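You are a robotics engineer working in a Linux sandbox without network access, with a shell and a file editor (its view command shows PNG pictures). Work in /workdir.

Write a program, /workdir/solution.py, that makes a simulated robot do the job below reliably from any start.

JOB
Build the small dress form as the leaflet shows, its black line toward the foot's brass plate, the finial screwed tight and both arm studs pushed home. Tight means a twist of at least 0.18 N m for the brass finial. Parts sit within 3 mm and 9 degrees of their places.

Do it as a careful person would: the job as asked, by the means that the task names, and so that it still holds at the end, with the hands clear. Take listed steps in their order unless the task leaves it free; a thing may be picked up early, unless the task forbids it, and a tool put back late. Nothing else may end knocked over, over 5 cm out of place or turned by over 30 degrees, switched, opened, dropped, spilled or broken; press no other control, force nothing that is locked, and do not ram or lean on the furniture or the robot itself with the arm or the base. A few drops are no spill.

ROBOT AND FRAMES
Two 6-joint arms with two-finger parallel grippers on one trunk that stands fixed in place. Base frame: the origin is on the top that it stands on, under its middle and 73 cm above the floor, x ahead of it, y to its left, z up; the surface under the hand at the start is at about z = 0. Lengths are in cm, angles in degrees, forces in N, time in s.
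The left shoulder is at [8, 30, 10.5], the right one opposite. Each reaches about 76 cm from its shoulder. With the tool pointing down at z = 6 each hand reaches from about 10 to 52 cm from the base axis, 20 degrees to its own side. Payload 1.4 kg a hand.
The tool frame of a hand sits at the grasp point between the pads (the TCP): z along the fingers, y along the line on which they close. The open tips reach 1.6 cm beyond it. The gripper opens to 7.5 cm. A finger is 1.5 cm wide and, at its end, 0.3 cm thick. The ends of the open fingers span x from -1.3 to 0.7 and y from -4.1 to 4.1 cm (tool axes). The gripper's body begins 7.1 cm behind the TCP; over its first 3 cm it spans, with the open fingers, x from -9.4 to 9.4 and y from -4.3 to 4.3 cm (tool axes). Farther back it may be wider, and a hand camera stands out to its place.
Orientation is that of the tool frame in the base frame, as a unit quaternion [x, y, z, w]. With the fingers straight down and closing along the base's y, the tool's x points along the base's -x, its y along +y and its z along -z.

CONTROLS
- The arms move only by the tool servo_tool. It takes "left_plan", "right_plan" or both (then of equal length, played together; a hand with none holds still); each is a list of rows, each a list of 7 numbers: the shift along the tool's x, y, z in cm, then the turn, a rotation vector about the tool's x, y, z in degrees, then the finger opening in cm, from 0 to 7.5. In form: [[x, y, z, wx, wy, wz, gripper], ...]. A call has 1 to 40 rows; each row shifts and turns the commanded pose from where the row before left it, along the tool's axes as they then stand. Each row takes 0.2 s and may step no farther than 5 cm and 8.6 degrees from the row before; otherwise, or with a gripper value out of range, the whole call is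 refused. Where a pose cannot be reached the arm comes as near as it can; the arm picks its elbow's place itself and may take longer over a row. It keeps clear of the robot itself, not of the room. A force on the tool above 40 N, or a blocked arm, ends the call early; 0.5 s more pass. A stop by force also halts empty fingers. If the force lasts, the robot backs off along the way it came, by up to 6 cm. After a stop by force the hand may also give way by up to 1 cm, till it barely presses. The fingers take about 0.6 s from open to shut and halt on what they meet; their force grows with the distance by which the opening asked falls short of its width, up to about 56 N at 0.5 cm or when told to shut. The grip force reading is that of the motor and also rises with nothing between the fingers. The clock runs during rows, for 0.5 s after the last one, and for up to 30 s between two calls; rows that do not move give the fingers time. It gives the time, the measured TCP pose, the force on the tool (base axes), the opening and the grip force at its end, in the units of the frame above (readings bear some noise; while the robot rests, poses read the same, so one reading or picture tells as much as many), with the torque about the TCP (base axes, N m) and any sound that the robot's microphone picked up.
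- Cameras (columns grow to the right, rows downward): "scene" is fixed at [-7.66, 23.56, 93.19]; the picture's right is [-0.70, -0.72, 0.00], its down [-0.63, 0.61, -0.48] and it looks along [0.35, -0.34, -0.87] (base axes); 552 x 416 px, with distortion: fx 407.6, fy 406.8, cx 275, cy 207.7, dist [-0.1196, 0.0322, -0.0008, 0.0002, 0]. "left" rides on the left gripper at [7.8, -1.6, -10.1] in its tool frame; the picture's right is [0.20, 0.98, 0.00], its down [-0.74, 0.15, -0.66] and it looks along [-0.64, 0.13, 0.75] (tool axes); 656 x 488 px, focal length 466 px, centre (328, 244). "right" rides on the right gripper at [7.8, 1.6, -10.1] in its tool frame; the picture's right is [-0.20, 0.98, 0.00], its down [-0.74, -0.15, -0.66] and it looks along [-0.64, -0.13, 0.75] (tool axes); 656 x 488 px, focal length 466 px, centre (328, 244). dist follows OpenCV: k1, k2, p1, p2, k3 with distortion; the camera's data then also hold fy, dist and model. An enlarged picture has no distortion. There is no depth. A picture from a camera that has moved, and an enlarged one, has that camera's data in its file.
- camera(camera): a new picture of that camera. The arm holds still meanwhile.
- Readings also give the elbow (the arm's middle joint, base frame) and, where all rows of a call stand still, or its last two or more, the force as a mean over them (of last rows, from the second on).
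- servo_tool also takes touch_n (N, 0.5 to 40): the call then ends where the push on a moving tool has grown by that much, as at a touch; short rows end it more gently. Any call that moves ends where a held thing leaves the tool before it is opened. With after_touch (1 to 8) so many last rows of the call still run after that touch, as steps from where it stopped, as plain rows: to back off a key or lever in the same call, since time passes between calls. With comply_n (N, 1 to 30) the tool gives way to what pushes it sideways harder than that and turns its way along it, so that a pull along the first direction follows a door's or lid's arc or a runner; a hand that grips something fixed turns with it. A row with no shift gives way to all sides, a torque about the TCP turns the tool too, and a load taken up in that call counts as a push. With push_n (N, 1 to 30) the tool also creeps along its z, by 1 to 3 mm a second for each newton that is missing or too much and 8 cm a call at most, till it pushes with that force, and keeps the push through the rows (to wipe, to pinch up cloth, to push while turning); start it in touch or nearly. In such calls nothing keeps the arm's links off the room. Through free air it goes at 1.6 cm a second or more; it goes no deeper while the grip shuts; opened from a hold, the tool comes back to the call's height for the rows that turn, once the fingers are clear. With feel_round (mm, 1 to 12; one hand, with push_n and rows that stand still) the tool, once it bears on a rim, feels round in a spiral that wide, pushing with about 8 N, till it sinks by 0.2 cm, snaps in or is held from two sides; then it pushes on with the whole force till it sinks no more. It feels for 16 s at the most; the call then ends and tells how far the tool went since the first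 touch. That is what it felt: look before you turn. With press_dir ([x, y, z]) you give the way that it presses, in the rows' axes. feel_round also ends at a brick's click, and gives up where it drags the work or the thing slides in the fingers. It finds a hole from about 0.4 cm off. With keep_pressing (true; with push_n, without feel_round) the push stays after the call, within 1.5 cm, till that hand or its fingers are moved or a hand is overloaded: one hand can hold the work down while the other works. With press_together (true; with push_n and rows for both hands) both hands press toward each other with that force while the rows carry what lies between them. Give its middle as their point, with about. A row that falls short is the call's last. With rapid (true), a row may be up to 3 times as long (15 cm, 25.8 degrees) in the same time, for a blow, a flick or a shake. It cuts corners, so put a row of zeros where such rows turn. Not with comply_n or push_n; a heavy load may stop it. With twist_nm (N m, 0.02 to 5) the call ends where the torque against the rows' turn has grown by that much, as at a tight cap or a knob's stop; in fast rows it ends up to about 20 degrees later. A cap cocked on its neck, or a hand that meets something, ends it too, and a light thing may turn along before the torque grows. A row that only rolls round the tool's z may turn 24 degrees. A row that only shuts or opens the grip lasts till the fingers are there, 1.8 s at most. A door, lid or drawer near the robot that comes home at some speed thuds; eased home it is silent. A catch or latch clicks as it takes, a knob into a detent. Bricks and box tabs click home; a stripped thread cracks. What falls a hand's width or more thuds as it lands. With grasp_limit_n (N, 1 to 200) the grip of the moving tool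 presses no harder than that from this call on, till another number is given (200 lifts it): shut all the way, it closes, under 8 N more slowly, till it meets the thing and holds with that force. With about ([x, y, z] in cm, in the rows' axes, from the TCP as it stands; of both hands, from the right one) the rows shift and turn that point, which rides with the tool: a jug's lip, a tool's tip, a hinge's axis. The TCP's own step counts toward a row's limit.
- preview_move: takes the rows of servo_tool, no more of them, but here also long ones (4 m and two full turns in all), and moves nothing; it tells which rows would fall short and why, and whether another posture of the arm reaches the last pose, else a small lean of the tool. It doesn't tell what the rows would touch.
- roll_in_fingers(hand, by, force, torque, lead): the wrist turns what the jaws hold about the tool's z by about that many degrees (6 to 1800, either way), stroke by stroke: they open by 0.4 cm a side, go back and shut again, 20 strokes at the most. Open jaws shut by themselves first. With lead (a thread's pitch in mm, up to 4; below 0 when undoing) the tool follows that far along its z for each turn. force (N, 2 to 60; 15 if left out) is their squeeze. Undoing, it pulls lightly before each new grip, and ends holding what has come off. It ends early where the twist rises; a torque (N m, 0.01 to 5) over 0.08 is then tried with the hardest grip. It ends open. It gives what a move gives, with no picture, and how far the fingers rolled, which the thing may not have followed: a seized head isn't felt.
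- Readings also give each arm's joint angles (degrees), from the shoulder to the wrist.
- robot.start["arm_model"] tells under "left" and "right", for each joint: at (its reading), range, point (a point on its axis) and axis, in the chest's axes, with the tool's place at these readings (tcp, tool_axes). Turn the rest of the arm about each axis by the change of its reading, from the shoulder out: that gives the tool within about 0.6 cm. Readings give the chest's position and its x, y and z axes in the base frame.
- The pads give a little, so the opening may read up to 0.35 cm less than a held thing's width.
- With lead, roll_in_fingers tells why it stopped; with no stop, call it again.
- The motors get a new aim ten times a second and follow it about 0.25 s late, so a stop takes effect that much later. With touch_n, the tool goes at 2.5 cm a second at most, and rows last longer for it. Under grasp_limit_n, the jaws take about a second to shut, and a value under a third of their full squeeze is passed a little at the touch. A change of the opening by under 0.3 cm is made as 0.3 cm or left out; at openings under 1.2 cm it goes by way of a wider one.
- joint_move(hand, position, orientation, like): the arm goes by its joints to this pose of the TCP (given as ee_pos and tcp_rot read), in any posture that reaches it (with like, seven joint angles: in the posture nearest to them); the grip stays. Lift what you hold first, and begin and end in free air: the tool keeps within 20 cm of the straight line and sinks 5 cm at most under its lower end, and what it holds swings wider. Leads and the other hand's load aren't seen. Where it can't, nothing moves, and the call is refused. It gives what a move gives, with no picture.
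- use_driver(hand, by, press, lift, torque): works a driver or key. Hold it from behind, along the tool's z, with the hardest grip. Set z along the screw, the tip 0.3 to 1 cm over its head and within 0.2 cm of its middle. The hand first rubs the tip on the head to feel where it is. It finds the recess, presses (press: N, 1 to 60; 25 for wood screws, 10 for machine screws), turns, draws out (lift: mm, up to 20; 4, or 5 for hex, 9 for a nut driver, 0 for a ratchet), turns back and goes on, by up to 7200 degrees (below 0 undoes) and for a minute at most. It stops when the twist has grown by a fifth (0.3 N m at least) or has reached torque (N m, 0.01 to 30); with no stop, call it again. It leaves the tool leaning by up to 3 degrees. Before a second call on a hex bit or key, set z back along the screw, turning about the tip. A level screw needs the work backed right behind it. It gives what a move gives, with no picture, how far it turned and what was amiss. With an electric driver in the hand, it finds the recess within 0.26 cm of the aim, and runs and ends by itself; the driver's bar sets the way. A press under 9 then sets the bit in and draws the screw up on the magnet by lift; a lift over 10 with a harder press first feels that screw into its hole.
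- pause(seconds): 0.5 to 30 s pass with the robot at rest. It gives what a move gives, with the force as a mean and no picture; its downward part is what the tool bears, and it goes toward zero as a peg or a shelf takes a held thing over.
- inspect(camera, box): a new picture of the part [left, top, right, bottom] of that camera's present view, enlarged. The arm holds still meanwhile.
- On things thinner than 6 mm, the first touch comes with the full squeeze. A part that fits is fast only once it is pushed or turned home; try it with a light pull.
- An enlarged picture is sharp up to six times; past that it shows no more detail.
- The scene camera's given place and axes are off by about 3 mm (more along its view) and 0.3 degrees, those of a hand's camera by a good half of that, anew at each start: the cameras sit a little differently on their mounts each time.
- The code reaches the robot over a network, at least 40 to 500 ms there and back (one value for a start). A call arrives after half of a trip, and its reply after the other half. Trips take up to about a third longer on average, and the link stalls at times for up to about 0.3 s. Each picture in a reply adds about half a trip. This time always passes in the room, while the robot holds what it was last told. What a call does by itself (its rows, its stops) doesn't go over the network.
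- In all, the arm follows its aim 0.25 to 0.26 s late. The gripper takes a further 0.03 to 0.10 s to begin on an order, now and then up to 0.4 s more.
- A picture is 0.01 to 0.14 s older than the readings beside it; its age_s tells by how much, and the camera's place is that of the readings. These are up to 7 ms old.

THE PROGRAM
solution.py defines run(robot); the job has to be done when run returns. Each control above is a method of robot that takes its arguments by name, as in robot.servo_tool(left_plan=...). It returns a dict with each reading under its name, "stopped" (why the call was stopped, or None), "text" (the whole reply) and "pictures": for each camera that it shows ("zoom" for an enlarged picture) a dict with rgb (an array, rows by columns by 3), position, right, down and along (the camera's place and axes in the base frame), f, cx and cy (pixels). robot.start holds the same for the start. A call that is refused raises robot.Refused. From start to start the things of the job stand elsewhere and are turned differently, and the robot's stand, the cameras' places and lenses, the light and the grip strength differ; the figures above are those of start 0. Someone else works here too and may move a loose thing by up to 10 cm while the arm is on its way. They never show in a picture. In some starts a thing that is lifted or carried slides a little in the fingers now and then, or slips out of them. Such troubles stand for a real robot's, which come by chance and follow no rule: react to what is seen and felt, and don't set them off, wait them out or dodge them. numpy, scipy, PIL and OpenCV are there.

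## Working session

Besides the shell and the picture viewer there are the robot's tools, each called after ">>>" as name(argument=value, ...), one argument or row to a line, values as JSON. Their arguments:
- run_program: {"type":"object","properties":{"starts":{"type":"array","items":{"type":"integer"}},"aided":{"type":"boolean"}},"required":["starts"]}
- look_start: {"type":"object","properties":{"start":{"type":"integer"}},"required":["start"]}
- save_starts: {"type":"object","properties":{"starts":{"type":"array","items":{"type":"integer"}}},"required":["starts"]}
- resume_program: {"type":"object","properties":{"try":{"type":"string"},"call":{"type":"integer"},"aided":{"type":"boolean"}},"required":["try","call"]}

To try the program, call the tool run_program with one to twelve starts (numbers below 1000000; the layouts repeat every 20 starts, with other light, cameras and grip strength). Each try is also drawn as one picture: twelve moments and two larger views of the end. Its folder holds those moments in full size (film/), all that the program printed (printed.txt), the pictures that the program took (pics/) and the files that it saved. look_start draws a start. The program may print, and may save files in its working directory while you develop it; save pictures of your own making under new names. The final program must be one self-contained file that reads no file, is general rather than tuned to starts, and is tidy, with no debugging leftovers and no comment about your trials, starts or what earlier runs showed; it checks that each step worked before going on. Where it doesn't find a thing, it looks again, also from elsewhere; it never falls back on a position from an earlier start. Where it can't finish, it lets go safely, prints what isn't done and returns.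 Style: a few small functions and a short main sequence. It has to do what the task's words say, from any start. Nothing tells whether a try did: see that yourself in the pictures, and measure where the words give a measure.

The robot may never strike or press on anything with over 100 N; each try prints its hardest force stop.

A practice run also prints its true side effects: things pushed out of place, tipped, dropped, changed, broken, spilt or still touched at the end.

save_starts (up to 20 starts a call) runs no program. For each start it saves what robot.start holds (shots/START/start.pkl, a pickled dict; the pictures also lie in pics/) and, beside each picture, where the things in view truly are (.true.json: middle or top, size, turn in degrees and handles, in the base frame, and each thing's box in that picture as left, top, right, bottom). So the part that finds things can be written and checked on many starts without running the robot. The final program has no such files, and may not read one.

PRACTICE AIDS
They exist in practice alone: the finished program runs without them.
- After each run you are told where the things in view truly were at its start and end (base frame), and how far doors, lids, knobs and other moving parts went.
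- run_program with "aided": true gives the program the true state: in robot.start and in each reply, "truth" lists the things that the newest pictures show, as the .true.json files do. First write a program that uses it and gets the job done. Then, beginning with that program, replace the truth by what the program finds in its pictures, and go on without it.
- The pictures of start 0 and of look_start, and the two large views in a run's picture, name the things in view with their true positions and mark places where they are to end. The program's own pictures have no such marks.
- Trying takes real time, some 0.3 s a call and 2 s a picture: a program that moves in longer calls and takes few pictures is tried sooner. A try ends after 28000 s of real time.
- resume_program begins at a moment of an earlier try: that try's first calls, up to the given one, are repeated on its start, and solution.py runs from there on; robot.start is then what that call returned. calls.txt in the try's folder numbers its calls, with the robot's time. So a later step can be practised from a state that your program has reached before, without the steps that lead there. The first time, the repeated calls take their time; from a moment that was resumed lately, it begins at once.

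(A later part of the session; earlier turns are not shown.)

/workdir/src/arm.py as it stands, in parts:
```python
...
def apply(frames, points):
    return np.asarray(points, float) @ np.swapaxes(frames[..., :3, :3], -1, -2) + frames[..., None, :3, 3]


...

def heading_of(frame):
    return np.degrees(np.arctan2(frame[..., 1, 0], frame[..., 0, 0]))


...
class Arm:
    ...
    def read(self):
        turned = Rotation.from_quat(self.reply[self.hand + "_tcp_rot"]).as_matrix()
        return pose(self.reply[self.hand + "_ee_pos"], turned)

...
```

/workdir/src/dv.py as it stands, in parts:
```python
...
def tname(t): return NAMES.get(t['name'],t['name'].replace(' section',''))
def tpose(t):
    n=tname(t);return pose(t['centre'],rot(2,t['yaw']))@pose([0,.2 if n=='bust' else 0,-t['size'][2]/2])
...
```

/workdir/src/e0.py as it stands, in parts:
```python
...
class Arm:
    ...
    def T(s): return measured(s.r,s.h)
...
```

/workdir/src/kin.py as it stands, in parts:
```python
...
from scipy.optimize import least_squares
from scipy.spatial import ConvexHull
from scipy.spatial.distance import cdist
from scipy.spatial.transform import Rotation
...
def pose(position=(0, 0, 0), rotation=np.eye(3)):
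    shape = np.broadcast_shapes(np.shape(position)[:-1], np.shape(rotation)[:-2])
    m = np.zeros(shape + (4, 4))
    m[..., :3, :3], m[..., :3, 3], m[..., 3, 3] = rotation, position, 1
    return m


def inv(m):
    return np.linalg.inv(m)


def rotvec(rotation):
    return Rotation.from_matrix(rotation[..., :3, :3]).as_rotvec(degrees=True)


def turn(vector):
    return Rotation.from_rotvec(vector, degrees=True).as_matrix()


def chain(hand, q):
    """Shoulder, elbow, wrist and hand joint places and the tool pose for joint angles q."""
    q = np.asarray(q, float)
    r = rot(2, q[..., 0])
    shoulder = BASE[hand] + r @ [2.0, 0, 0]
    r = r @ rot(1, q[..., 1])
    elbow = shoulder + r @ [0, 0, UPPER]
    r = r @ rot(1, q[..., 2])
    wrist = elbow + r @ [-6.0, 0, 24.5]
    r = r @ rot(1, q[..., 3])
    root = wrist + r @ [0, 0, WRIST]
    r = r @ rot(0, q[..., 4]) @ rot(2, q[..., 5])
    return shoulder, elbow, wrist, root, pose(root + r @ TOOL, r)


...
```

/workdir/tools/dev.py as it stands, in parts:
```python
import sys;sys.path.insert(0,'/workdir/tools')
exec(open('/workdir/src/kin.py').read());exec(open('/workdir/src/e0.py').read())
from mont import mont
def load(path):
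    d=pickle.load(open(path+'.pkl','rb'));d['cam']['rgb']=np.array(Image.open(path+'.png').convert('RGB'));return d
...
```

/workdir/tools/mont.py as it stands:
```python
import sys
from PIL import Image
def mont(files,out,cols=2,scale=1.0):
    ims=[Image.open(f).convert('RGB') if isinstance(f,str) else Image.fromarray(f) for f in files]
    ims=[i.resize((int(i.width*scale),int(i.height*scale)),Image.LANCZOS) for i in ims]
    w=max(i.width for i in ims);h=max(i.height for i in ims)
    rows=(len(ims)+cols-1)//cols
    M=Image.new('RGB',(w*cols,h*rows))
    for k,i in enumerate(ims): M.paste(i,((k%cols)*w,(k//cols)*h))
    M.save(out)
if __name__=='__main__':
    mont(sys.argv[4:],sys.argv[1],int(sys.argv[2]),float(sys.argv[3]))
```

```bash
cd /workdir
python3 tools/mont.py v/a.png 3 0.8 runs/014_start5/g.png runs/014_start5/g2.png runs/006_start5/c0.png; python3 -c "
import json
d=json.load(open('shots/0/pics/000_scene.true.json'))
for t in (d if isinstance(d,list) else d['things']): print({k:v for k,v in t.items() if k not in('box',)})
print(open('shots/0/pics/000_right.json').read()[:600].replace('\n','').replace('  ',''))"
```

```text
{'name': 'black foot', 'centre': [30.9, -14.8, 1.7], 'size': [13.6, 13.6, 3.4], 'yaw': -86.0, 'tilt': 0, 'foot_top_z': [0.0, 3.4]}
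{'name': 'column', 'centre': [44.6, -30.4, 13.5], 'size': [2.8, 2.8, 25.3], 'yaw': -88.0, 'tilt': 0, 'foot_top_z': [0.9, 26.2]}
{'name': 'turned stem', 'centre': [32.9, 1.0, 1.9], 'size': [3.3, 3.3, 3.8], 'yaw': -143.0, 'tilt': 0, 'foot_top_z': [0.0, 3.8]}
{'name': 'hem plate', 'centre': [18.3, 0.6, 0.4], 'size': [8.8, 5.8, 0.8], 'yaw': 5.0, 'tilt': 0, 'foot_top_z': [0.0, 0.8]}
{'name': 'hip section', 'centre': [43.9, -0.6, 1.8], 'size': [8.7, 5.8, 3.6], 'yaw': -45.0, 'tilt': 0, 'foot_top_z': [0.0, 3.6]}
{'name': 'waist section', 'centre': [49.5, -47.7, 1.6], 'size': [8.0, 5.3, 3.2], 'yaw': 113.0, 'tilt': 0, 'foot_top_z': [0.0, 3.2]}
{'name': 'rib section', 'centre': [15.9, -17.2, 1.0], 'size': [7.2, 5.0, 2.0], 'yaw': 27.0, 'tilt': 0, 'foot_top_z': [0.0, 2.0]}
{'name': 'bust section', 'centre': [12.7, 15.7, 1.3], 'size': [8.0, 5.6, 2.6], 'yaw': -77.0, 'tilt': 0, 'foot_top_z': [0.0, 2.6]}
{'name': 'shoulder section', 'centre': [28.2, 21.3, 1.7], 'size': [8.0, 5.1, 3.4], 'yaw': -120.0, 'tilt': 0, 'foot_top_z': [0.0, 3.4]}
{'name': 'neck section', 'centre': [47.9, -18.8, 0.9], 'size': [2.7, 2.7, 1.7], 'yaw': 86.0, 'tilt': 0, 'foot_top_z': [0.0, 1.7]}
{'name': 'neck plate', 'centre': [34.4, -46.6, 0.4], 'size': [3.3, 3.3, 0.8], 'yaw': -144.0, 'tilt': 0, 'foot_top_z': [0.0, 0.8]}
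{'name': 'arm stud', 'centre': [37.7, -28.7, 4.0], 'size': [2.1, 2.1, 2.8], 'yaw': 92.0, 'tilt': 93, 'foot_top_z': [2.9, 5.1]}
{'name': 'arm stud', 'centre': [37.9, -32.4, 4.0], 'size': [2.1, 2.1, 2.8], 'yaw': 92.0, 'tilt': 93, 'foot_top_z': [2.9, 5.1]}
{'name': 'brass finial', 'centre': [64.4, -28.1, 1.4], 'size': [2.7, 2.7, 2.7], 'yaw': 100.0, 'tilt': 0, 'foot_top_z': [0.0, 2.7]}
{'name': 'dress form leaflet', 'centre': [62.0, -1.0, 13.3], 'size': [42.0, 19.3, 26.5], 'yaw': -93.0, 'tilt': 0, 'foot_top_z': [0.0, 26.5]}
{'name': 'parts holder', 'centre': [41.6, -30.5, 2.5], 'size': [10.0, 12.0, 5.0], 'yaw': -88.0, 'tilt': 0, 'foot_top_z': [0.0, 5.0]}
{"position": [11.41, -60.48, 22.45], "right": [0.2064, 0.9785, -0.0065], "down": [0.7441, -0.1527, 0.6504], "along": [0.6354, -0.1391, -0.7595], "f": 466.3, "cx": 328.0, "cy": 244.0, "age_s": 0.04}
```

View /workdir/v/a.png

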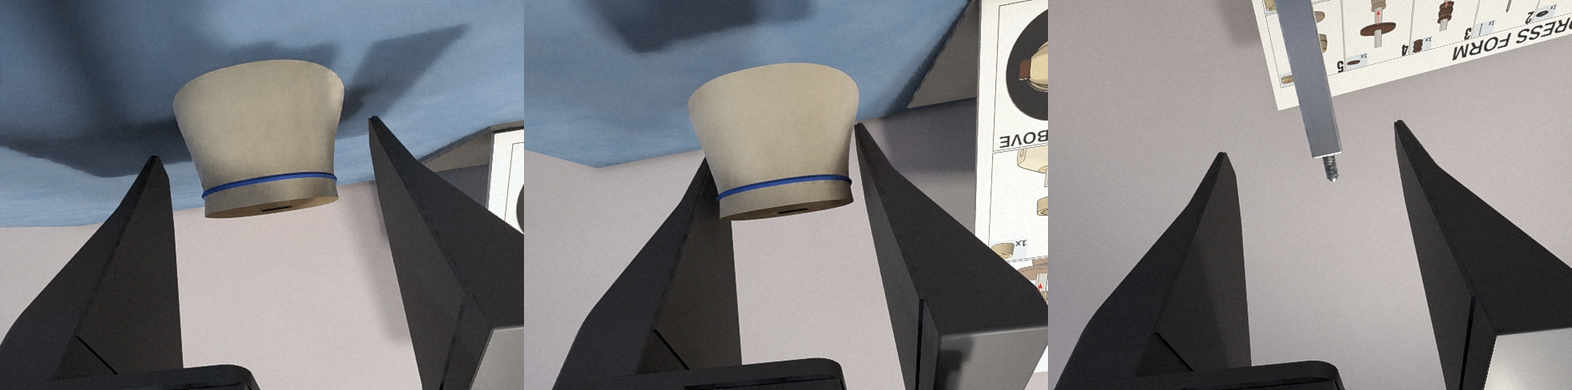

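```bash
cd /workdir && python3 - <<'E'
import re
s=open('src/kin.py').read()
s=s.replace('from scipy.spatial import ConvexHull\n','')
a=open('src/arm.py').read()
# move generic helpers to kin.py
def cut(name):
    global a
    m=re.search(r'def %s\(.*?\n\n\n'%name,a,re.S);a=a.replace(m.group(0),'');return m.group(0)
h=''.join(cut(n) for n in('apply','between','gap','heading_of','wrap'))
s=s.replace('def chain(',h+'def chain(')
open('src/kin.py','w').write(s);open('src/arm.py','w').write(a)
E
cat > src/shapes.py <<'E'


# ---------------------------------------------------------------- shapes

SQUARE = 200
SLOT, BORE = (0.75, 0.55, SQUARE), (0.9, 0.9, 2)


def ring(z, a, b, power, x=0.0, y=0.0):
    angle = np.linspace(0, 2 * np.pi, 48, endpoint=False)
    radius = (np.abs(np.cos(angle))**power + np.abs(np.sin(angle))**power)**(-1 / power)
    return np.c_[x + a * radius * np.cos(angle), y + b * radius * np.sin(angle), np.full(48, z)]


def solid(rings, hole=(0.01, 0.01, 2)):
    """Rings of points from bottom to top, closed by a hole down their middle."""
    return np.array([*rings, *(ring(0, *hole) + r.mean(0) * [1, hole[0] < 0.1, 1] for r in (rings[-1], rings[0]))])


def box(x, y, a, b, low, high, *hole):
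    return solid([ring(z, a, b, SQUARE) for z in (low, high)], *hole)[:, 6::12] + [x, y, 0]


def turned(profile, *hole):
    return solid([ring(z, radius, radius, 2) for z, radius in profile], *hole)


def section(profile, band=None, ends=9.0, power=2.4):
    """A slice of the body from rows of height, half length, half depth and the middle's y."""
    levels = [(row[0], 0) for row in profile]
    if band:
        levels += [(band - 0.065, 0), (band - 0.06, 0.04), (band + 0.06, 0.04), (band + 0.065, 0)]
    rings = []
    for z, proud in sorted(levels):
        a, b, y = (np.interp(z, *np.array(profile).T[[0, k]]) for k in (1, 2, 3))
        rings.append(ring(z, a + proud, b + proud, power, 0, y).clip([-ends - proud, -9, -9], [ends + proud, 9, 9]))
    return solid(rings, SLOT)


class Mesh:
    """Triangles, and the edges that can show in a picture with the normals of the faces beside them."""

    def __init__(self, solids):
        triangles, edges = [], []
        for a in solids:
            b, d = np.roll(a, -1, 1), np.roll(a, -1, 0)
            c = np.roll(b, -1, 0)
            normal = np.cross(c - a, d - b)
            normal /= np.linalg.norm(normal, axis=-1, keepdims=True) + 1e-12
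            triangles += [np.stack(corners, 2).reshape(-1, 3, 3) for corners in ((a, b, c), (a, c, d))]
            edges += [np.stack([a, end, normal, np.roll(normal, 1, k)], 2).reshape(-1, 4, 3)
                      for k, end in enumerate((b, d))]
        self.triangles, self.edges = np.concatenate(triangles), np.concatenate(edges)
        self.sharp = (self.edges[:, 2] * self.edges[:, 3]).sum(1) < 0.8

    def hides(self, eye, points):
        corners = self.triangles - eye
        sides = np.cross(np.roll(corners, -1, 1), corners)
        volume = (sides[:, 0] * corners[:, 2]).sum(1)
        weights = (sides[volume > 1e-6] / volume[volume > 1e-6, None, None]).astype("f4")
        rays = (points - eye).astype("f4")
        a, b, c = (weights[:, k] @ rays.T for k in range(3))
        return ((a > 0) & (b > 0) & (c > 0) & (a + b + c > 1 + 0.2 / np.linalg.norm(rays, axis=1))).any(0)

    def outline(self, eye, count):
        """Points on the edges that are seen from the eye, and the edges' directions."""
        start, end = self.edges[:, 0], self.edges[:, 1]
        facing = (self.edges[:, 2:] @ (eye - start)[..., None])[..., 0] > 0
        shown = np.where(self.sharp, facing.any(1), facing[:, 0] != facing[:, 1])
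        start, along = start[shown], (end - start)[shown]
        length = np.linalg.norm(np.cross(along, start - eye), axis=1) / ((start + along / 2 - eye)**2).sum(1)
        total = np.r_[0, np.cumsum(length)]
        at = np.interp((np.arange(count) + 0.5) / count * total[-1], total, np.arange(len(total)))
        points, along = start[at.astype(int)] + (at % 1)[:, None] * along[at.astype(int)], along[at.astype(int)]
        seen = ~self.hides(eye, points)
        return points[seen], along[seen]


SHAPES = {
    "foot": [turned([(0, 6.8), (1.0, 6.8), (1.2, 6.5)]), box(0, 0, 1.75, 1.55, 1.2, 3.4, SLOT),
             box(0, -4.4, 2.2, 1.0, 1.2, 1.25)],
    "holder": [box(0, 0, 5, 6, 0, 0.8), box(0, 3, 1.7, 1.5, 0.8, 2.9, SLOT), box(0, -3.9, 2, 1, 0.8, 5)],
    "column": [box(0, 0, 0.7, 0.5, 0, 2), turned([(2, 1.4), (2.4, 1.4)]), box(0, 0, 0.7, 0.5, 2.4, 24),
               turned([(24, 0.28), (25.1, 0.28), (25.3, 0.15)])],
    "stem": [turned([(0, 1.65), (0.6, 1.65), (1.0, 1.25), (1.8, 1.65), (3.0, 1.3), (3.3, 1.55), (3.8, 1.55)], BORE)],
    "hem plate": [section([(0, 4.4, 2.9, 0), (0.8, 4.4, 2.9, 0)])],
    "hip": [section([(0, 4.15, 2.75, 0), (0.7, 4.3, 2.85, 0), (1.3, 4.35, 2.9, 0), (2.5, 4.25, 2.8, 0), (3.6, 4, 2.65, 0)], 1.5)],
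    "waist": [section([(0, 4, 2.65, 0), (0.9, 3.7, 2.5, 0), (1.7, 3.35, 2.25, 0), (2.4, 3.1, 2.1, 0), (3.2, 3.1, 2.1, 0)], 2.55)],
    "rib": [section([(0, 3.1, 2.1, 0), (1, 3.3, 2.25, 0), (2, 3.6, 2.5, 0)])],
    "bust": [section([(0, 3.6, 2.5, 0), (0.6, 3.8, 2.7, -0.1), (1.1, 3.95, 2.8, -0.2), (1.9, 4.05, 2.7, -0.15), (2.6, 4.1, 2.55, 0)], 1.25, 4)],
    "shoulder": [section([(0, 4.1, 2.55, 0), (0.9, 4.2, 2.3, 0), (1.7, 4.3, 2.05, 0), (2.4, 3.9, 1.8, 0), (3, 2.7, 1.5, 0), (3.4, 1.7, 1.4, 0)], None, 4)],
    "neck": [turned([(0, 1.35), (1.7, 1.35)], BORE)],
    "neck plate": [turned([(0, 1.65), (0.8, 1.65)], BORE)],
    "finial": [turned([(0, 1.3), (0.3, 1.3), (0.7, 0.7), (1.4, 1.35), (2.0, 1.35), (2.7, 0.4)])],
    "stud": [turned([(0, 1.05), (1.0, 1.05), (1.25, 0.7)]), turned([(-1.55, 0.35), (0, 0.35)])],
}
E
cat > src/see.py <<'E'


# ---------------------------------------------------------------- seeing

class View:
    """A picture, its camera's pose and what stands in its way."""

    def __init__(self, picture, correction=np.eye(4), blocked=None):
        axes = Rotation.from_matrix(np.c_[picture["right"], picture["down"], picture["along"]]).as_matrix()
        self.camera = correction @ pose(picture["position"], axes)
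        self.rgb, self.blocked = picture["rgb"], blocked
        self.f, self.centre = picture["f"], np.array([picture["cx"], picture["cy"]]) - 0.5
        self.bend = picture.get("dist", (0, 0))

    @property
    def eye(self):
        return self.camera[:3, 3]

    def project(self, points):
        local = (points - self.eye) @ self.camera[:3, :3]
        flat = local[..., :2] / np.maximum(local[..., 2:], 0.1)
        square = np.minimum((flat**2).sum(-1, keepdims=True), 1.5)
        return self.centre + self.f * flat * (1 + self.bend[0] * square + self.bend[1] * square**2)

    def on_level(self, pixels, z):
        rays = np.c_[(pixels - self.centre) / self.f, np.ones(len(pixels))] @ self.camera[:3, :3].T
        return self.eye + rays * (z - self.eye[2]) / np.minimum(rays[:, 2:], -1e-3)

    def scale(self, point):
        """Pixels per cm at a point."""
        return self.f / max((point - self.eye) @ self.camera[:3, 2], 1)

    def frames(self, points, margin=3):
        pixels = self.project(points)
        return ((pixels > margin) & (pixels < np.array(self.rgb.shape[1::-1]) - 1 - margin)).all(-1)

    def shows(self, points, skip=()):
        seen = self.frames(points)
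        if self.blocked and seen.any():
            seen[seen] = ~self.blocked(self.eye, points[seen], skip)
        return seen


def sample(image, pixels):
    pixels = np.asarray(pixels, "f4")
    found = cv2.remap(image, pixels.reshape(len(pixels), -1, 2), None, cv2.INTER_LINEAR, borderMode=cv2.BORDER_CONSTANT)
    return found.reshape(pixels.shape[:-1] + image.shape[2:])


class Edges:
    """Colour gradients of a view round some points, at about a given number of pixels per cm."""

    def __init__(self, view, points, reach, detail):
        native = view.scale(points.mean(0))
        pixels, size = view.project(points), np.array(view.rgb.shape[1::-1])
        self.corner = np.clip(pixels.min(0) - reach * native, 0, size - 40).astype(int)
        far = np.clip(pixels.max(0) + reach * native, self.corner + 40, size).astype(int)
        self.view, self.zoom, self.scale = view, min(detail / native, 1.0), min(detail, native)
        patch = view.rgb[self.corner[1]:far[1], self.corner[0]:far[0]].astype("f4")
        patch = cv2.GaussianBlur(cv2.resize(patch, None, fx=self.zoom, fy=self.zoom, interpolation=cv2.INTER_AREA), (0, 0), 1)
        level = cv2.GaussianBlur(patch.mean(2), (0, 0), 4)[..., None] + 30
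        patch = patch @ np.array([[0.33, 1, -0.7], [0.33, 0, 1.4], [0.33, -1, -0.7]], "f4")
        self.dx, self.dy = (cv2.Sobel(patch, -1, k, 1 - k) / 8 / level for k in (1, 0))

    def project(self, points):
        return (self.view.project(points) - self.corner + 0.5) * self.zoom - 0.5

    def normals(self, points, along):
        step = self.project(points + 0.01 * along) - self.project(points)
        return step[:, ::-1] * [1, -1] / (np.linalg.norm(step, axis=1, keepdims=True) + 1e-12)

    @staticmethod
    def across(dx, dy, nx, ny):
        """The part of the gradient that runs clearly along a normal."""
        return np.maximum(np.linalg.norm(dx * nx + dy * ny, axis=-1) - np.linalg.norm(dx * ny - dy * nx, axis=-1), 0)

    @cached_property
    def by_direction(self):
        maps = [self.across(self.dx, self.dy, np.cos(a), np.sin(a)).astype("f4") for a in np.arange(12) * np.pi / 12]
        maps = [m / (m + FAINT) for m in maps]
        return np.array([m - 0.7 * cv2.blur(m, (11, 11)) for m in maps])

    def slide(self, points, along, reach):
        """The shift in the picture that lays an outline best on the edges, with its score."""
        r = int(reach * self.scale) + 1
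        maps = np.pad(self.by_direction, ((0, 0), (r, r), (r, r)))
        normals = self.normals(points, along)
        directions = np.round(np.arctan2(normals[:, 1], normals[:, 0]) * 12 / np.pi).astype(int) % 12
        pixels = np.clip(self.project(points).round(), 0, np.array(self.dx.shape[1::-1]) - 1).astype(int)
        score = sum(maps[k, y:y + 2 * r + 1, x:x + 2 * r + 1] for k, (x, y) in zip(directions, pixels)) / len(points)
        shifts = np.mgrid[-r:r + 1, -r:r + 1][::-1].reshape(2, -1).T
        score = score.ravel() * (1 - 0.1 * (shifts**2).sum(1) / r**2)
        return score.max(), shifts[score.argmax()]

    def nearest(self, pixels, normals, width):
        """For each outline point, how far along its normal the likeliest edge lies (cm) and how clear that is."""
        steps = np.arange(-int(4 * width * self.scale) - 4, int(4 * width * self.scale) + 5) / 2
        at = pixels[:, None] + steps[:, None] * normals[:, None]
        slope = self.across(sample(self.dx, at), sample(self.dy, at), *normals.T[..., None, None])
        before, here, after = slope[:, :-2], slope[:, 1:-1], slope[:, 2:]
        offset = (steps[1:-1] + 0.25 * (after - before) / np.maximum(2 * here - before - after, 1e-9)) / self.scale
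        clear = here / (here + FAINT) * (here > np.maximum(before, after)) * np.exp(-0.5 * (offset / width)**2)
        best = np.arange(len(pixels)), clear.argmax(1)
        return offset[best].clip(-1, 1), clear[best]


FAINT = 0.015
Fit = namedtuple("Fit", "pose score seen")


def nudge(place, pivot, step):
    """A pose shifted by step[:3] and turned by step[3:] about a point."""
    return pose(pivot + step[:3], turn(step[3:])) @ pose(-pivot) @ place


def visible_outline(view, mesh, place, skip, count):
    points, along = mesh.outline(apply(inv(place), view.eye)[0], count)
    points, along = apply(place, points), along @ place[:3, :3].T
    seen = view.shows(points, skip)
    return points[seen], along[seen], seen.sum() / max(len(seen), 1)


def search(view, mesh, guesses, reach, spread, skip=()):
    """Slide each guessed pose over the picture; returns (score, pose) for each, best first."""
    edges, found = None, []
    for guess in guesses:
        points, along, seen = visible_outline(view, mesh, guess, skip, 250)
        if len(points) < 15:
            continue
        edges = edges or Edges(view, points, reach + 2.5, 12)
        score, shift = edges.slide(points, along, reach)
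        middle = points.mean(0)
        moves = (edges.project(middle + 0.01 * np.diag(spread[:3])) - edges.project(middle)).T / 0.01
        found.append((score, pose(np.linalg.pinv(moves) @ shift * spread[:3]) @ guess))
    return sorted(found, key=lambda item: -item[0])


def refine(view, mesh, guess, spread, skip=(), count=400):
    """Pull a pose onto the picture's edges; spread is how far off it may be (cm and degrees, base axes)."""
    points = visible_outline(view, mesh, guess, skip, count)[0]
    if len(points) < 15:
        return Fit(guess, 0.0, 0.0)
    pivot, spread, state = points.mean(0), np.array(spread, float), np.zeros(6)
    for detail, widths in ((12, (0.25, 0.2, 0.15, 0.1)), (30, (0.1, 0.07, 0.05)), (45, (0.04, 0.04, 0.04))):
        place = nudge(guess, pivot, state * spread)
        points, along, seen = visible_outline(view, mesh, place, skip, count)
        if len(points) < 15:
            return Fit(guess, 0.0, 0.0)
        edges = Edges(view, points, 1, detail)
        normals, local = edges.normals(points, along), apply(inv(place), points)
        for width in widths:
            places = [nudge(guess, pivot, s * spread) for s in state + 0.01 * np.eye(7, 6, -1)]
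            pixels = edges.project(apply(np.array(places), local))
            moves = ((pixels[1:] - pixels[0]) * normals).sum(-1).T / 0.01 / edges.scale
            offset, clear = edges.nearest(pixels[0], normals, max(width, 0.7 / edges.scale))
            weighed = moves.T * clear**2 * 60 / len(clear) / width**2
            state += np.linalg.solve(weighed @ moves + np.eye(6), weighed @ offset - state)
    return Fit(nudge(guess, pivot, state * spread), clear.mean(), seen)


def fit(view, mesh, guesses, reach, spread, skip=(), count=400):
    starts = search(view, mesh, guesses, reach, spread, skip)
    fits = [refine(view, mesh, start, spread, skip, count) for score, start in starts[:3] if score > 0.8 * starts[0][0]]
    return max(fits, key=lambda found: found.score, default=Fit(guesses[0], 0.0, 0.0))
E
sed -i '1i from collections import namedtuple\nfrom functools import cached_property\n' src/kin.py
cat > tools/d2.py <<'E'
import sys,glob,os,json;sys.path.insert(0,'/workdir/tools')
for f in ('kin','shapes','see','arm','world','plan','dv'):
    if os.path.exists(f'/workdir/src/{f}.py'): exec(compile(open(f'/workdir/src/{f}.py').read(),f'src/{f}.py','exec'))
from mont import mont
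def load(path):
    d=pickle.load(open(path+'.pkl','rb'));d['cam']['rgb']=np.array(Image.open(path+'.png').convert('RGB'));return d
E
cat >> src/dv.py <<'E'
def draw(view,items,im=None,skip=None):
    im=view.rgb.copy() if im is None else im
    for mesh,P,col,*sk in items:
        pts=visible_outline(view,mesh,P,sk,300)[0]
        for u in view.project(pts): cv2.circle(im,tuple((u*16).round().astype(int)),14,col,-1,cv2.LINE_AA,4)
    return im
def label(im,s): cv2.putText(im,s,(4,22),0,0.7,(0,0,0),4);cv2.putText(im,s,(4,22),0,0.7,(255,255,0),2);return im
E
cat > /tmp/a.py <<'E'
exec(open('tools/d2.py').read())
ims=[];out={}
for st in (18,0):
  for f in sorted(glob.glob(f'runs/013_start{st}/*.pkl')):
    d=load(f[:-4]);n=os.path.basename(f)[:-4].rsplit('_',1)[0].replace('_',' ');v=View(d['cam']);m=Mesh(SHAPES[n]);t=time.time()
    F=fit(v,m,[d['P']],3,(.6,.6,.6,3,3,3));t=time.time()-t
    out[f[:-4]]=F.pose
    if st==18: ims.append(label(draw(v,[(m,F.pose,(255,0,255))]),f'{n} {F.score:.2f} {t:.2f}s'))
pickle.dump(out,open('/tmp/poses.pkl','wb'))
mont(ims,'v/a.png',6,0.45)
E
python3 /tmp/a.py
```

```text
(no output)
```

View /workdir/v/a.png

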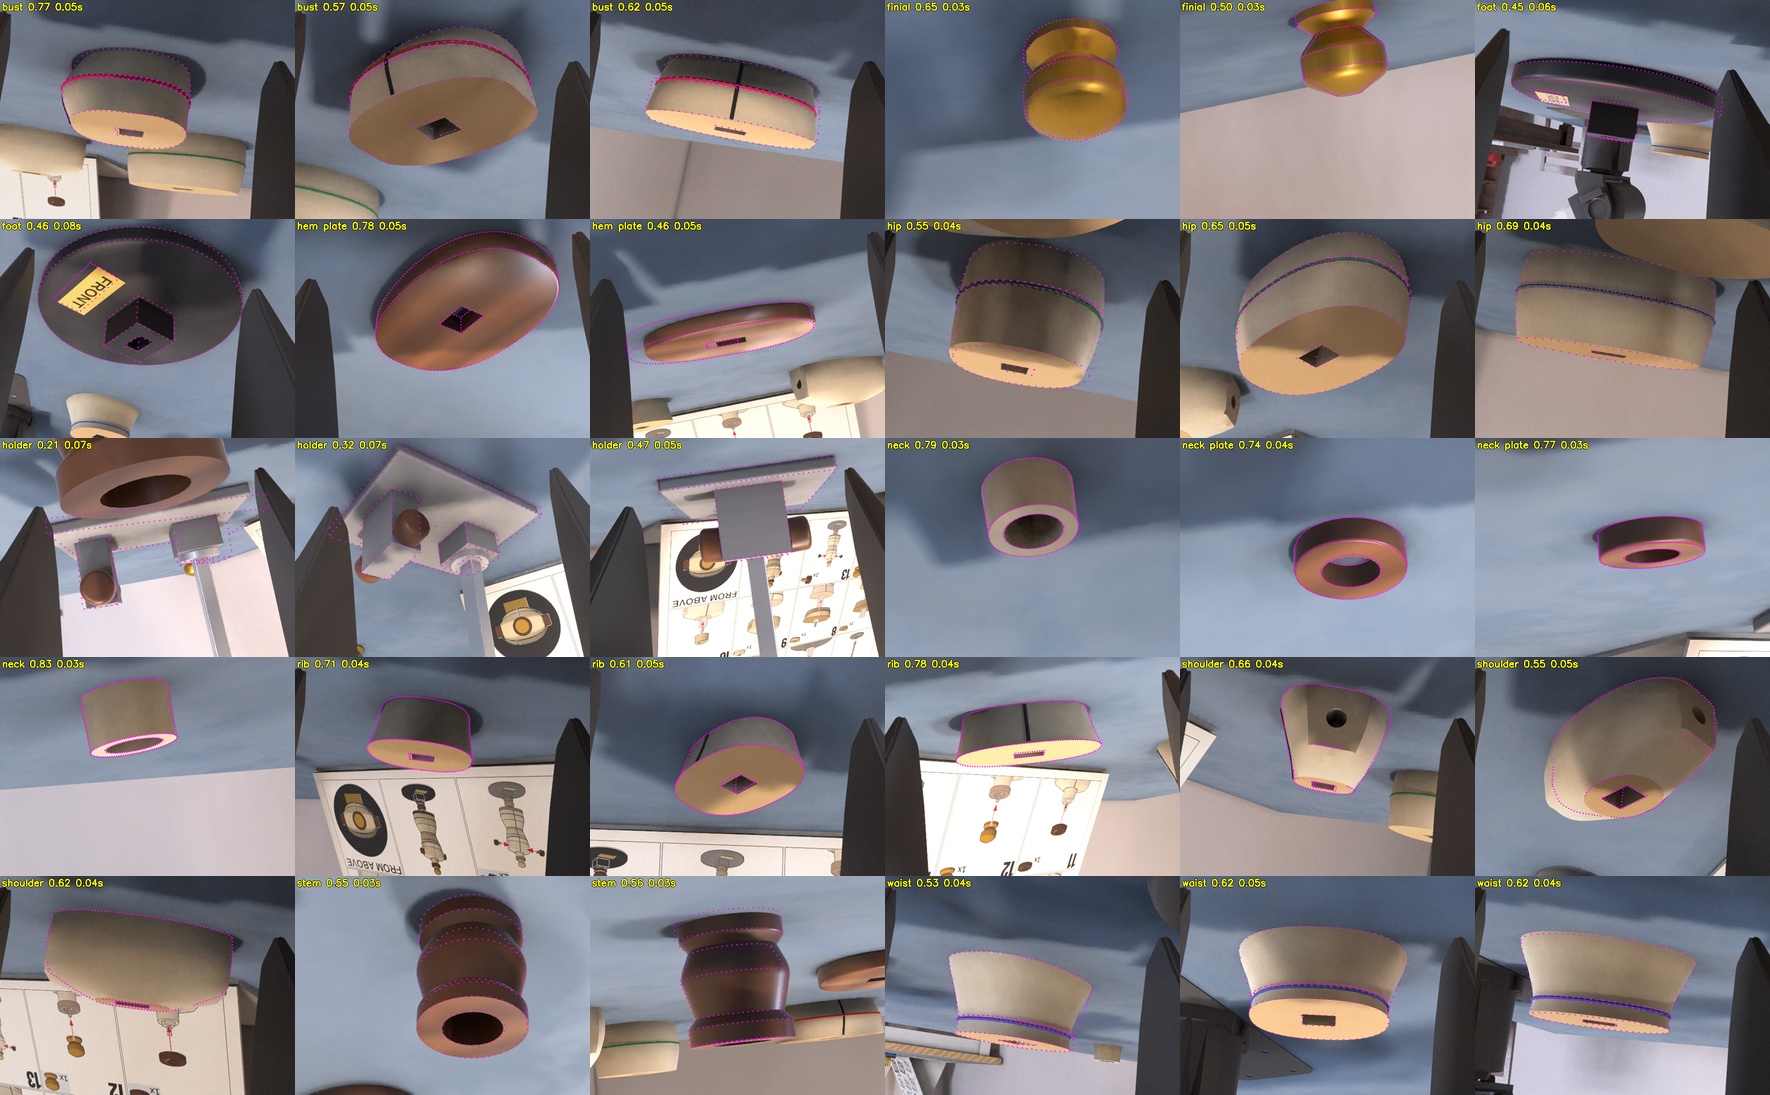

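```bash
cd /workdir && cat > tools/fitshape.py <<'E'
exec(open('/workdir/tools/d2.py').read())
def outline_idx(m,eye,count):
    start,end=m.edges[:,0],m.edges[:,1]
    facing=(m.edges[:,2:]@(eye-start)[...,None])[...,0]>0
    idx=np.nonzero(np.where(m.sharp,facing.any(1),facing[:,0]!=facing[:,1]))[0]
    s,al=start[idx],(end-start)[idx];L=np.linalg.norm(np.cross(al,s-eye),axis=1)/((s+al/2-eye)**2).sum(1);T=np.r_[0,np.cumsum(L)]
    at=np.interp((np.arange(count)+.5)/count*T[-1],T,np.arange(len(T)));i,f=idx[at.astype(int)],(at%1)[:,None]
    ok=~m.hides(eye,start[i]*(1-f)+end[i]*f);return i[ok],f[ok]
def pts(m,i,f): return m.edges[i,0]*(1-f)+m.edges[i,1]*f
def data(n):
    D=[];poses=pickle.load(open('/tmp/poses.pkl','rb'));m=Mesh(SHAPES[n])
    for k,P in poses.items():
        if os.path.basename(k).rsplit('_',1)[0].replace('_',' ')==n:
            d=load(k);D.append([View(d['cam']),P,d['P'],np.array([1,1,1,4,4,4.]),k])
    for f in glob.glob('runs/004_start*/*.pkl'):
        d=pickle.load(open(f,'rb'))
        if 't' in d and tname(d['t'])==n and 'coltop' not in f:
            v=View(load(f[:-4])['cam']);P=tpose(d['t']);sp=np.array([.6,.6,.3,.3,.3,.6]);F=fit(v,m,[P],2,sp)
            if F.score>.3: D.append([v,F.pose,P,sp,f[:-4]])
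    return D
def optimise(n,make,p,sig=.15,D=None,widths=(.15,.12,.1,.08,.06,.05,.04,.04,.03,.03,.03)):
    D=D or data(n);p=np.array(p,float);p0=p.copy();K=len(p)
    for w in widths:
        m=Mesh(make(p));ms=[Mesh(make(p+.002*e)) for e in np.eye(K)];N=K+6*len(D);A=np.zeros((N,N));b=np.zeros(N);sc=[]
        A[:K,:K]=np.eye(K)/np.square(sig);b[:K]=(p0-p)/np.square(sig)
        for j,(v,P,P0,sp,k) in enumerate(D):
            i,f=outline_idx(m,apply(inv(P),v.eye)[0],700);X=apply(P,pts(m,i,f));ok=v.shows(X);i,f,X=i[ok],f[ok],X[ok]
            E=Edges(v,X,1,15 if w>.09 else 45);nr=E.normals(X,(m.edges[i,1]-m.edges[i,0])@P[:3,:3].T);u=E.project(X)
            off,cl=E.nearest(u,nr,max(w,.7/E.scale));sc.append(cl.mean())
            J=[apply(P,pts(q,i,f)) for q in ms]+[apply(nudge(P,P[:3,3],.002*e),pts(m,i,f)) for e in np.eye(6)]
            J=((E.project(np.array(J))-u)*nr).sum(-1).T/.002/E.scale;W=J.T*cl**2*150/len(cl)/w**2;ix=np.r_[:K,K+6*j:K+6*j+6]
            A[np.ix_(ix,ix)]+=W@J;b[ix]+=W@off;ix=ix[K:];A[ix,ix]+=1/sp**2;b[ix]+=np.r_[P0[:3,3]-P[:3,3],rotvec(P0@inv(P))]/sp**2
        x=np.linalg.solve(A,b);p+=x[:K]
        for j,d in enumerate(D): d[1]=nudge(d[1],d[1][:3,3],x[K+6*j:K+6*j+6])
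    print(n,p.round(2).tolist(),'\n   sc',np.round(sc,2));return p,D
def crop(v,m,P,size=(400,300)):
    X=apply(P,m.edges[:,0]);u=v.project(X);c=(u.min(0)+u.max(0))/2;h=max((u.max(0)-u.min(0))/size)*1.1
    w=View(dict(rgb=cv2.warpAffine(v.rgb,np.array([[1/h,0,size[0]/2-c[0]/h],[0,1/h,size[1]/2-c[1]/h]]),size,flags=cv2.INTER_CUBIC),right=v.camera[:3,0],down=v.camera[:3,1],along=v.camera[:3,2],position=v.eye,f=v.f/h,cx=0,cy=0),blocked=v.blocked)
    w.centre=(v.centre-c)/h+np.array(size)/2;return draw(w,[(m,P,(255,0,255))])
E
cat > /tmp/a.py <<'E'
exec(open('tools/fitshape.py').read())
def sec(zs,band=False,ends=9,bulge=False):
    k=len(zs)
    return lambda p:[section([(z,p[i],p[k+i],p[2*k+i] if bulge and 0<i<k-1 else 0) for i,z in enumerate(zs)],p[-2] if band else None,ends,p[-1])]
J={'hem plate':(lambda p:[section([(0,p[0],p[1],0),(.8,p[0],p[1],0)],power=p[2])],[4.4,2.9,2.4]),
'hip':(sec([0,.6,1.2,1.9,2.7,3.6],1),[4.15,4.3,4.35,4.3,4.2,4,2.75,2.85,2.9,2.85,2.8,2.65,1.5,2.4]),
'waist':(sec([0,.8,1.6,2.3,3.2],1),[4,3.7,3.4,3.1,3.1,2.65,2.5,2.3,2.1,2.1,2.6,2.4]),
'rib':(sec([0,1,2]),[3.1,3.3,3.6,2.1,2.25,2.5,2.4]),
'bust':(sec([0,.6,1.05,1.5,2,2.6],1,4,1),[3.6,3.8,3.9,3.95,4,4.1,2.5,2.7,2.8,2.8,2.7,2.55,0,-.1,-.2,-.2,-.15,0,1.25,2.4]),
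'shoulder':(sec([0,.8,1.6,2.1,2.5,3,3.4],0,4),[4.1,4.2,4.3,4.2,3.9,2.7,1.7,2.55,2.3,2.05,1.9,1.75,1.5,1.4,2.4]),
'neck':(lambda p:[turned([(0,p[0]),(p[3],p[1])],(p[2],p[2],2))],[1.35,1.35,.9,1.7]),
'neck plate':(lambda p:[turned([(0,p[0]),(p[3],p[1])],(p[2],p[2],2))],[1.65,1.65,.9,.8]),
'stem':(lambda p:[turned([(0,p[0]),(p[1],p[0]),(p[2],p[3]),(p[4],p[5]),(p[6],p[5]),(p[7],p[8]),(p[9],p[10]),(3.8,p[10])],BORE)],[1.6,.5,.85,1.25,1.6,1.65,2.1,3.05,1.3,3.35,1.55]),
'finial':(lambda p:[turned([(0,p[0]),(p[1],p[0]),(p[2],p[3]),(p[4],p[5]),(p[6],p[5]),(p[7],p[8]),(2.7,p[9])])],[1.25,.3,.75,.7,1.4,1.35,1.9,2.5,.8,.2]),
'foot':(lambda p:[turned([(0,p[0]),(p[1],p[0]),(p[2],p[3])]),box(0,0,p[4],p[5],p[2],3.4,(p[9],p[10],SQUARE)),box(0,p[6],p[7],p[8],p[2],p[2]+.04)],[6.8,.9,1.2,6.4,1.75,1.55,-4.4,2.2,1,.75,.55]),
'holder':(lambda p:[box(0,0,p[0],p[1],0,p[2]),box(0,3,p[3],p[4],p[2],p[5],SLOT),box(0,p[6],p[7],p[8],p[2],p[9])],[5,6,.8,1.7,1.5,2.9,-3.9,2,1,5])}
ims=[]
for n,(mk,p) in J.items():
    p,D=optimise(n,mk,p);m=Mesh(mk(p))
    ims+=[crop(d[0],m,d[1]) for d in D[:2 if n not in('foot','holder') else 4]] if 'neck' not in n else []
mont(ims,'v/a.png',4,1)
E
time python3 /tmp/a.py
```

```text
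hem plate [4.32, 2.87, 2.35] 
   sc [0.74 0.44 0.67 0.73 0.75 0.75 0.73 0.75 0.75 0.81 0.6 ]
hip [4.26, 4.31, 4.4, 4.28, 4.22, 4.01, 2.7, 2.8, 2.76, 3.0, 2.79, 2.66, 1.6, 2.35] 
   sc [0.72 0.62 0.72 0.7  0.62 0.74 0.57 0.57 0.53 0.6  0.54 0.6  0.61 0.59]
waist [4.0, 3.67, 3.31, 3.08, 3.12, 2.71, 2.5, 2.28, 2.09, 2.15, 2.62, 2.3] 
   sc [0.83 0.81 0.86 0.81 0.74 0.86 0.38 0.59 0.57 0.6  0.59 0.43 0.73]
rib [3.13, 3.34, 3.6, 2.19, 2.23, 2.52, 2.33] 
   sc [0.7  0.52 0.76 0.67 0.64 0.79 0.61 0.61 0.62 0.57 0.57 0.62 0.62 0.52]
bust [3.59, 3.68, 3.87, 3.88, 3.95, 4.15, 2.48, 2.7, 2.81, 2.85, 2.68, 2.54, 0.0, -0.14, -0.19, -0.3, -0.14, 0.0, 1.21, 2.4] 
   sc [0.79 0.57 0.7  0.76 0.67 0.63 0.61 0.63 0.58 0.6  0.57]
shoulder [4.19, 4.36, 4.37, 4.39, 4.31, 3.21, 1.63, 2.48, 2.38, 2.18, 1.98, 1.7, 1.5, 1.39, 2.54] 
   sc [0.55 0.6  0.67 0.55 0.61 0.6  0.53 0.5  0.6  0.5  0.61 0.6  0.48]
neck [1.45, 1.36, 0.89, 1.7] 
   sc [0.88 0.88 0.88 0.88 0.87 0.86 0.88 0.87 0.86 0.86 0.87 0.87]
neck plate [1.75, 1.73, 0.9, 0.76] 
   sc [0.78 0.76 0.75 0.76 0.8  0.81 0.79 0.83 0.76 0.83]
stem [1.64, 0.58, 0.83, 1.41, 1.51, 1.69, 1.87, 2.96, 1.34, 3.27, 1.65] 
   sc [0.83 0.7  0.79 0.72 0.79 0.79 0.82 0.77 0.71 0.81]
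finial [1.23, 0.28, 0.69, 0.78, 1.29, 1.31, 2.08, 2.29, 1.13, 0.34] 
   sc [0.7  0.65 0.79 0.71 0.74 0.67 0.7  0.54 0.68 0.7  0.63 0.7 ]
foot [6.77, 1.07, 1.42, 6.56, 1.68, 1.48, -4.03, 2.21, 1.0, 0.74, 0.54] 
   sc [0.52 0.55 0.17 0.1  0.45 0.47 0.52 0.58 0.55 0.53 0.55]
holder [5.0, 5.99, 0.64, 1.68, 1.48, 2.7, -3.78, 2.01, 1.0, 4.96] 
   sc [0.18 0.46 0.61 0.46 0.68 0.61 0.65]
real	0m22.694s
user	0m33.304s
sys	0m1.802s
```

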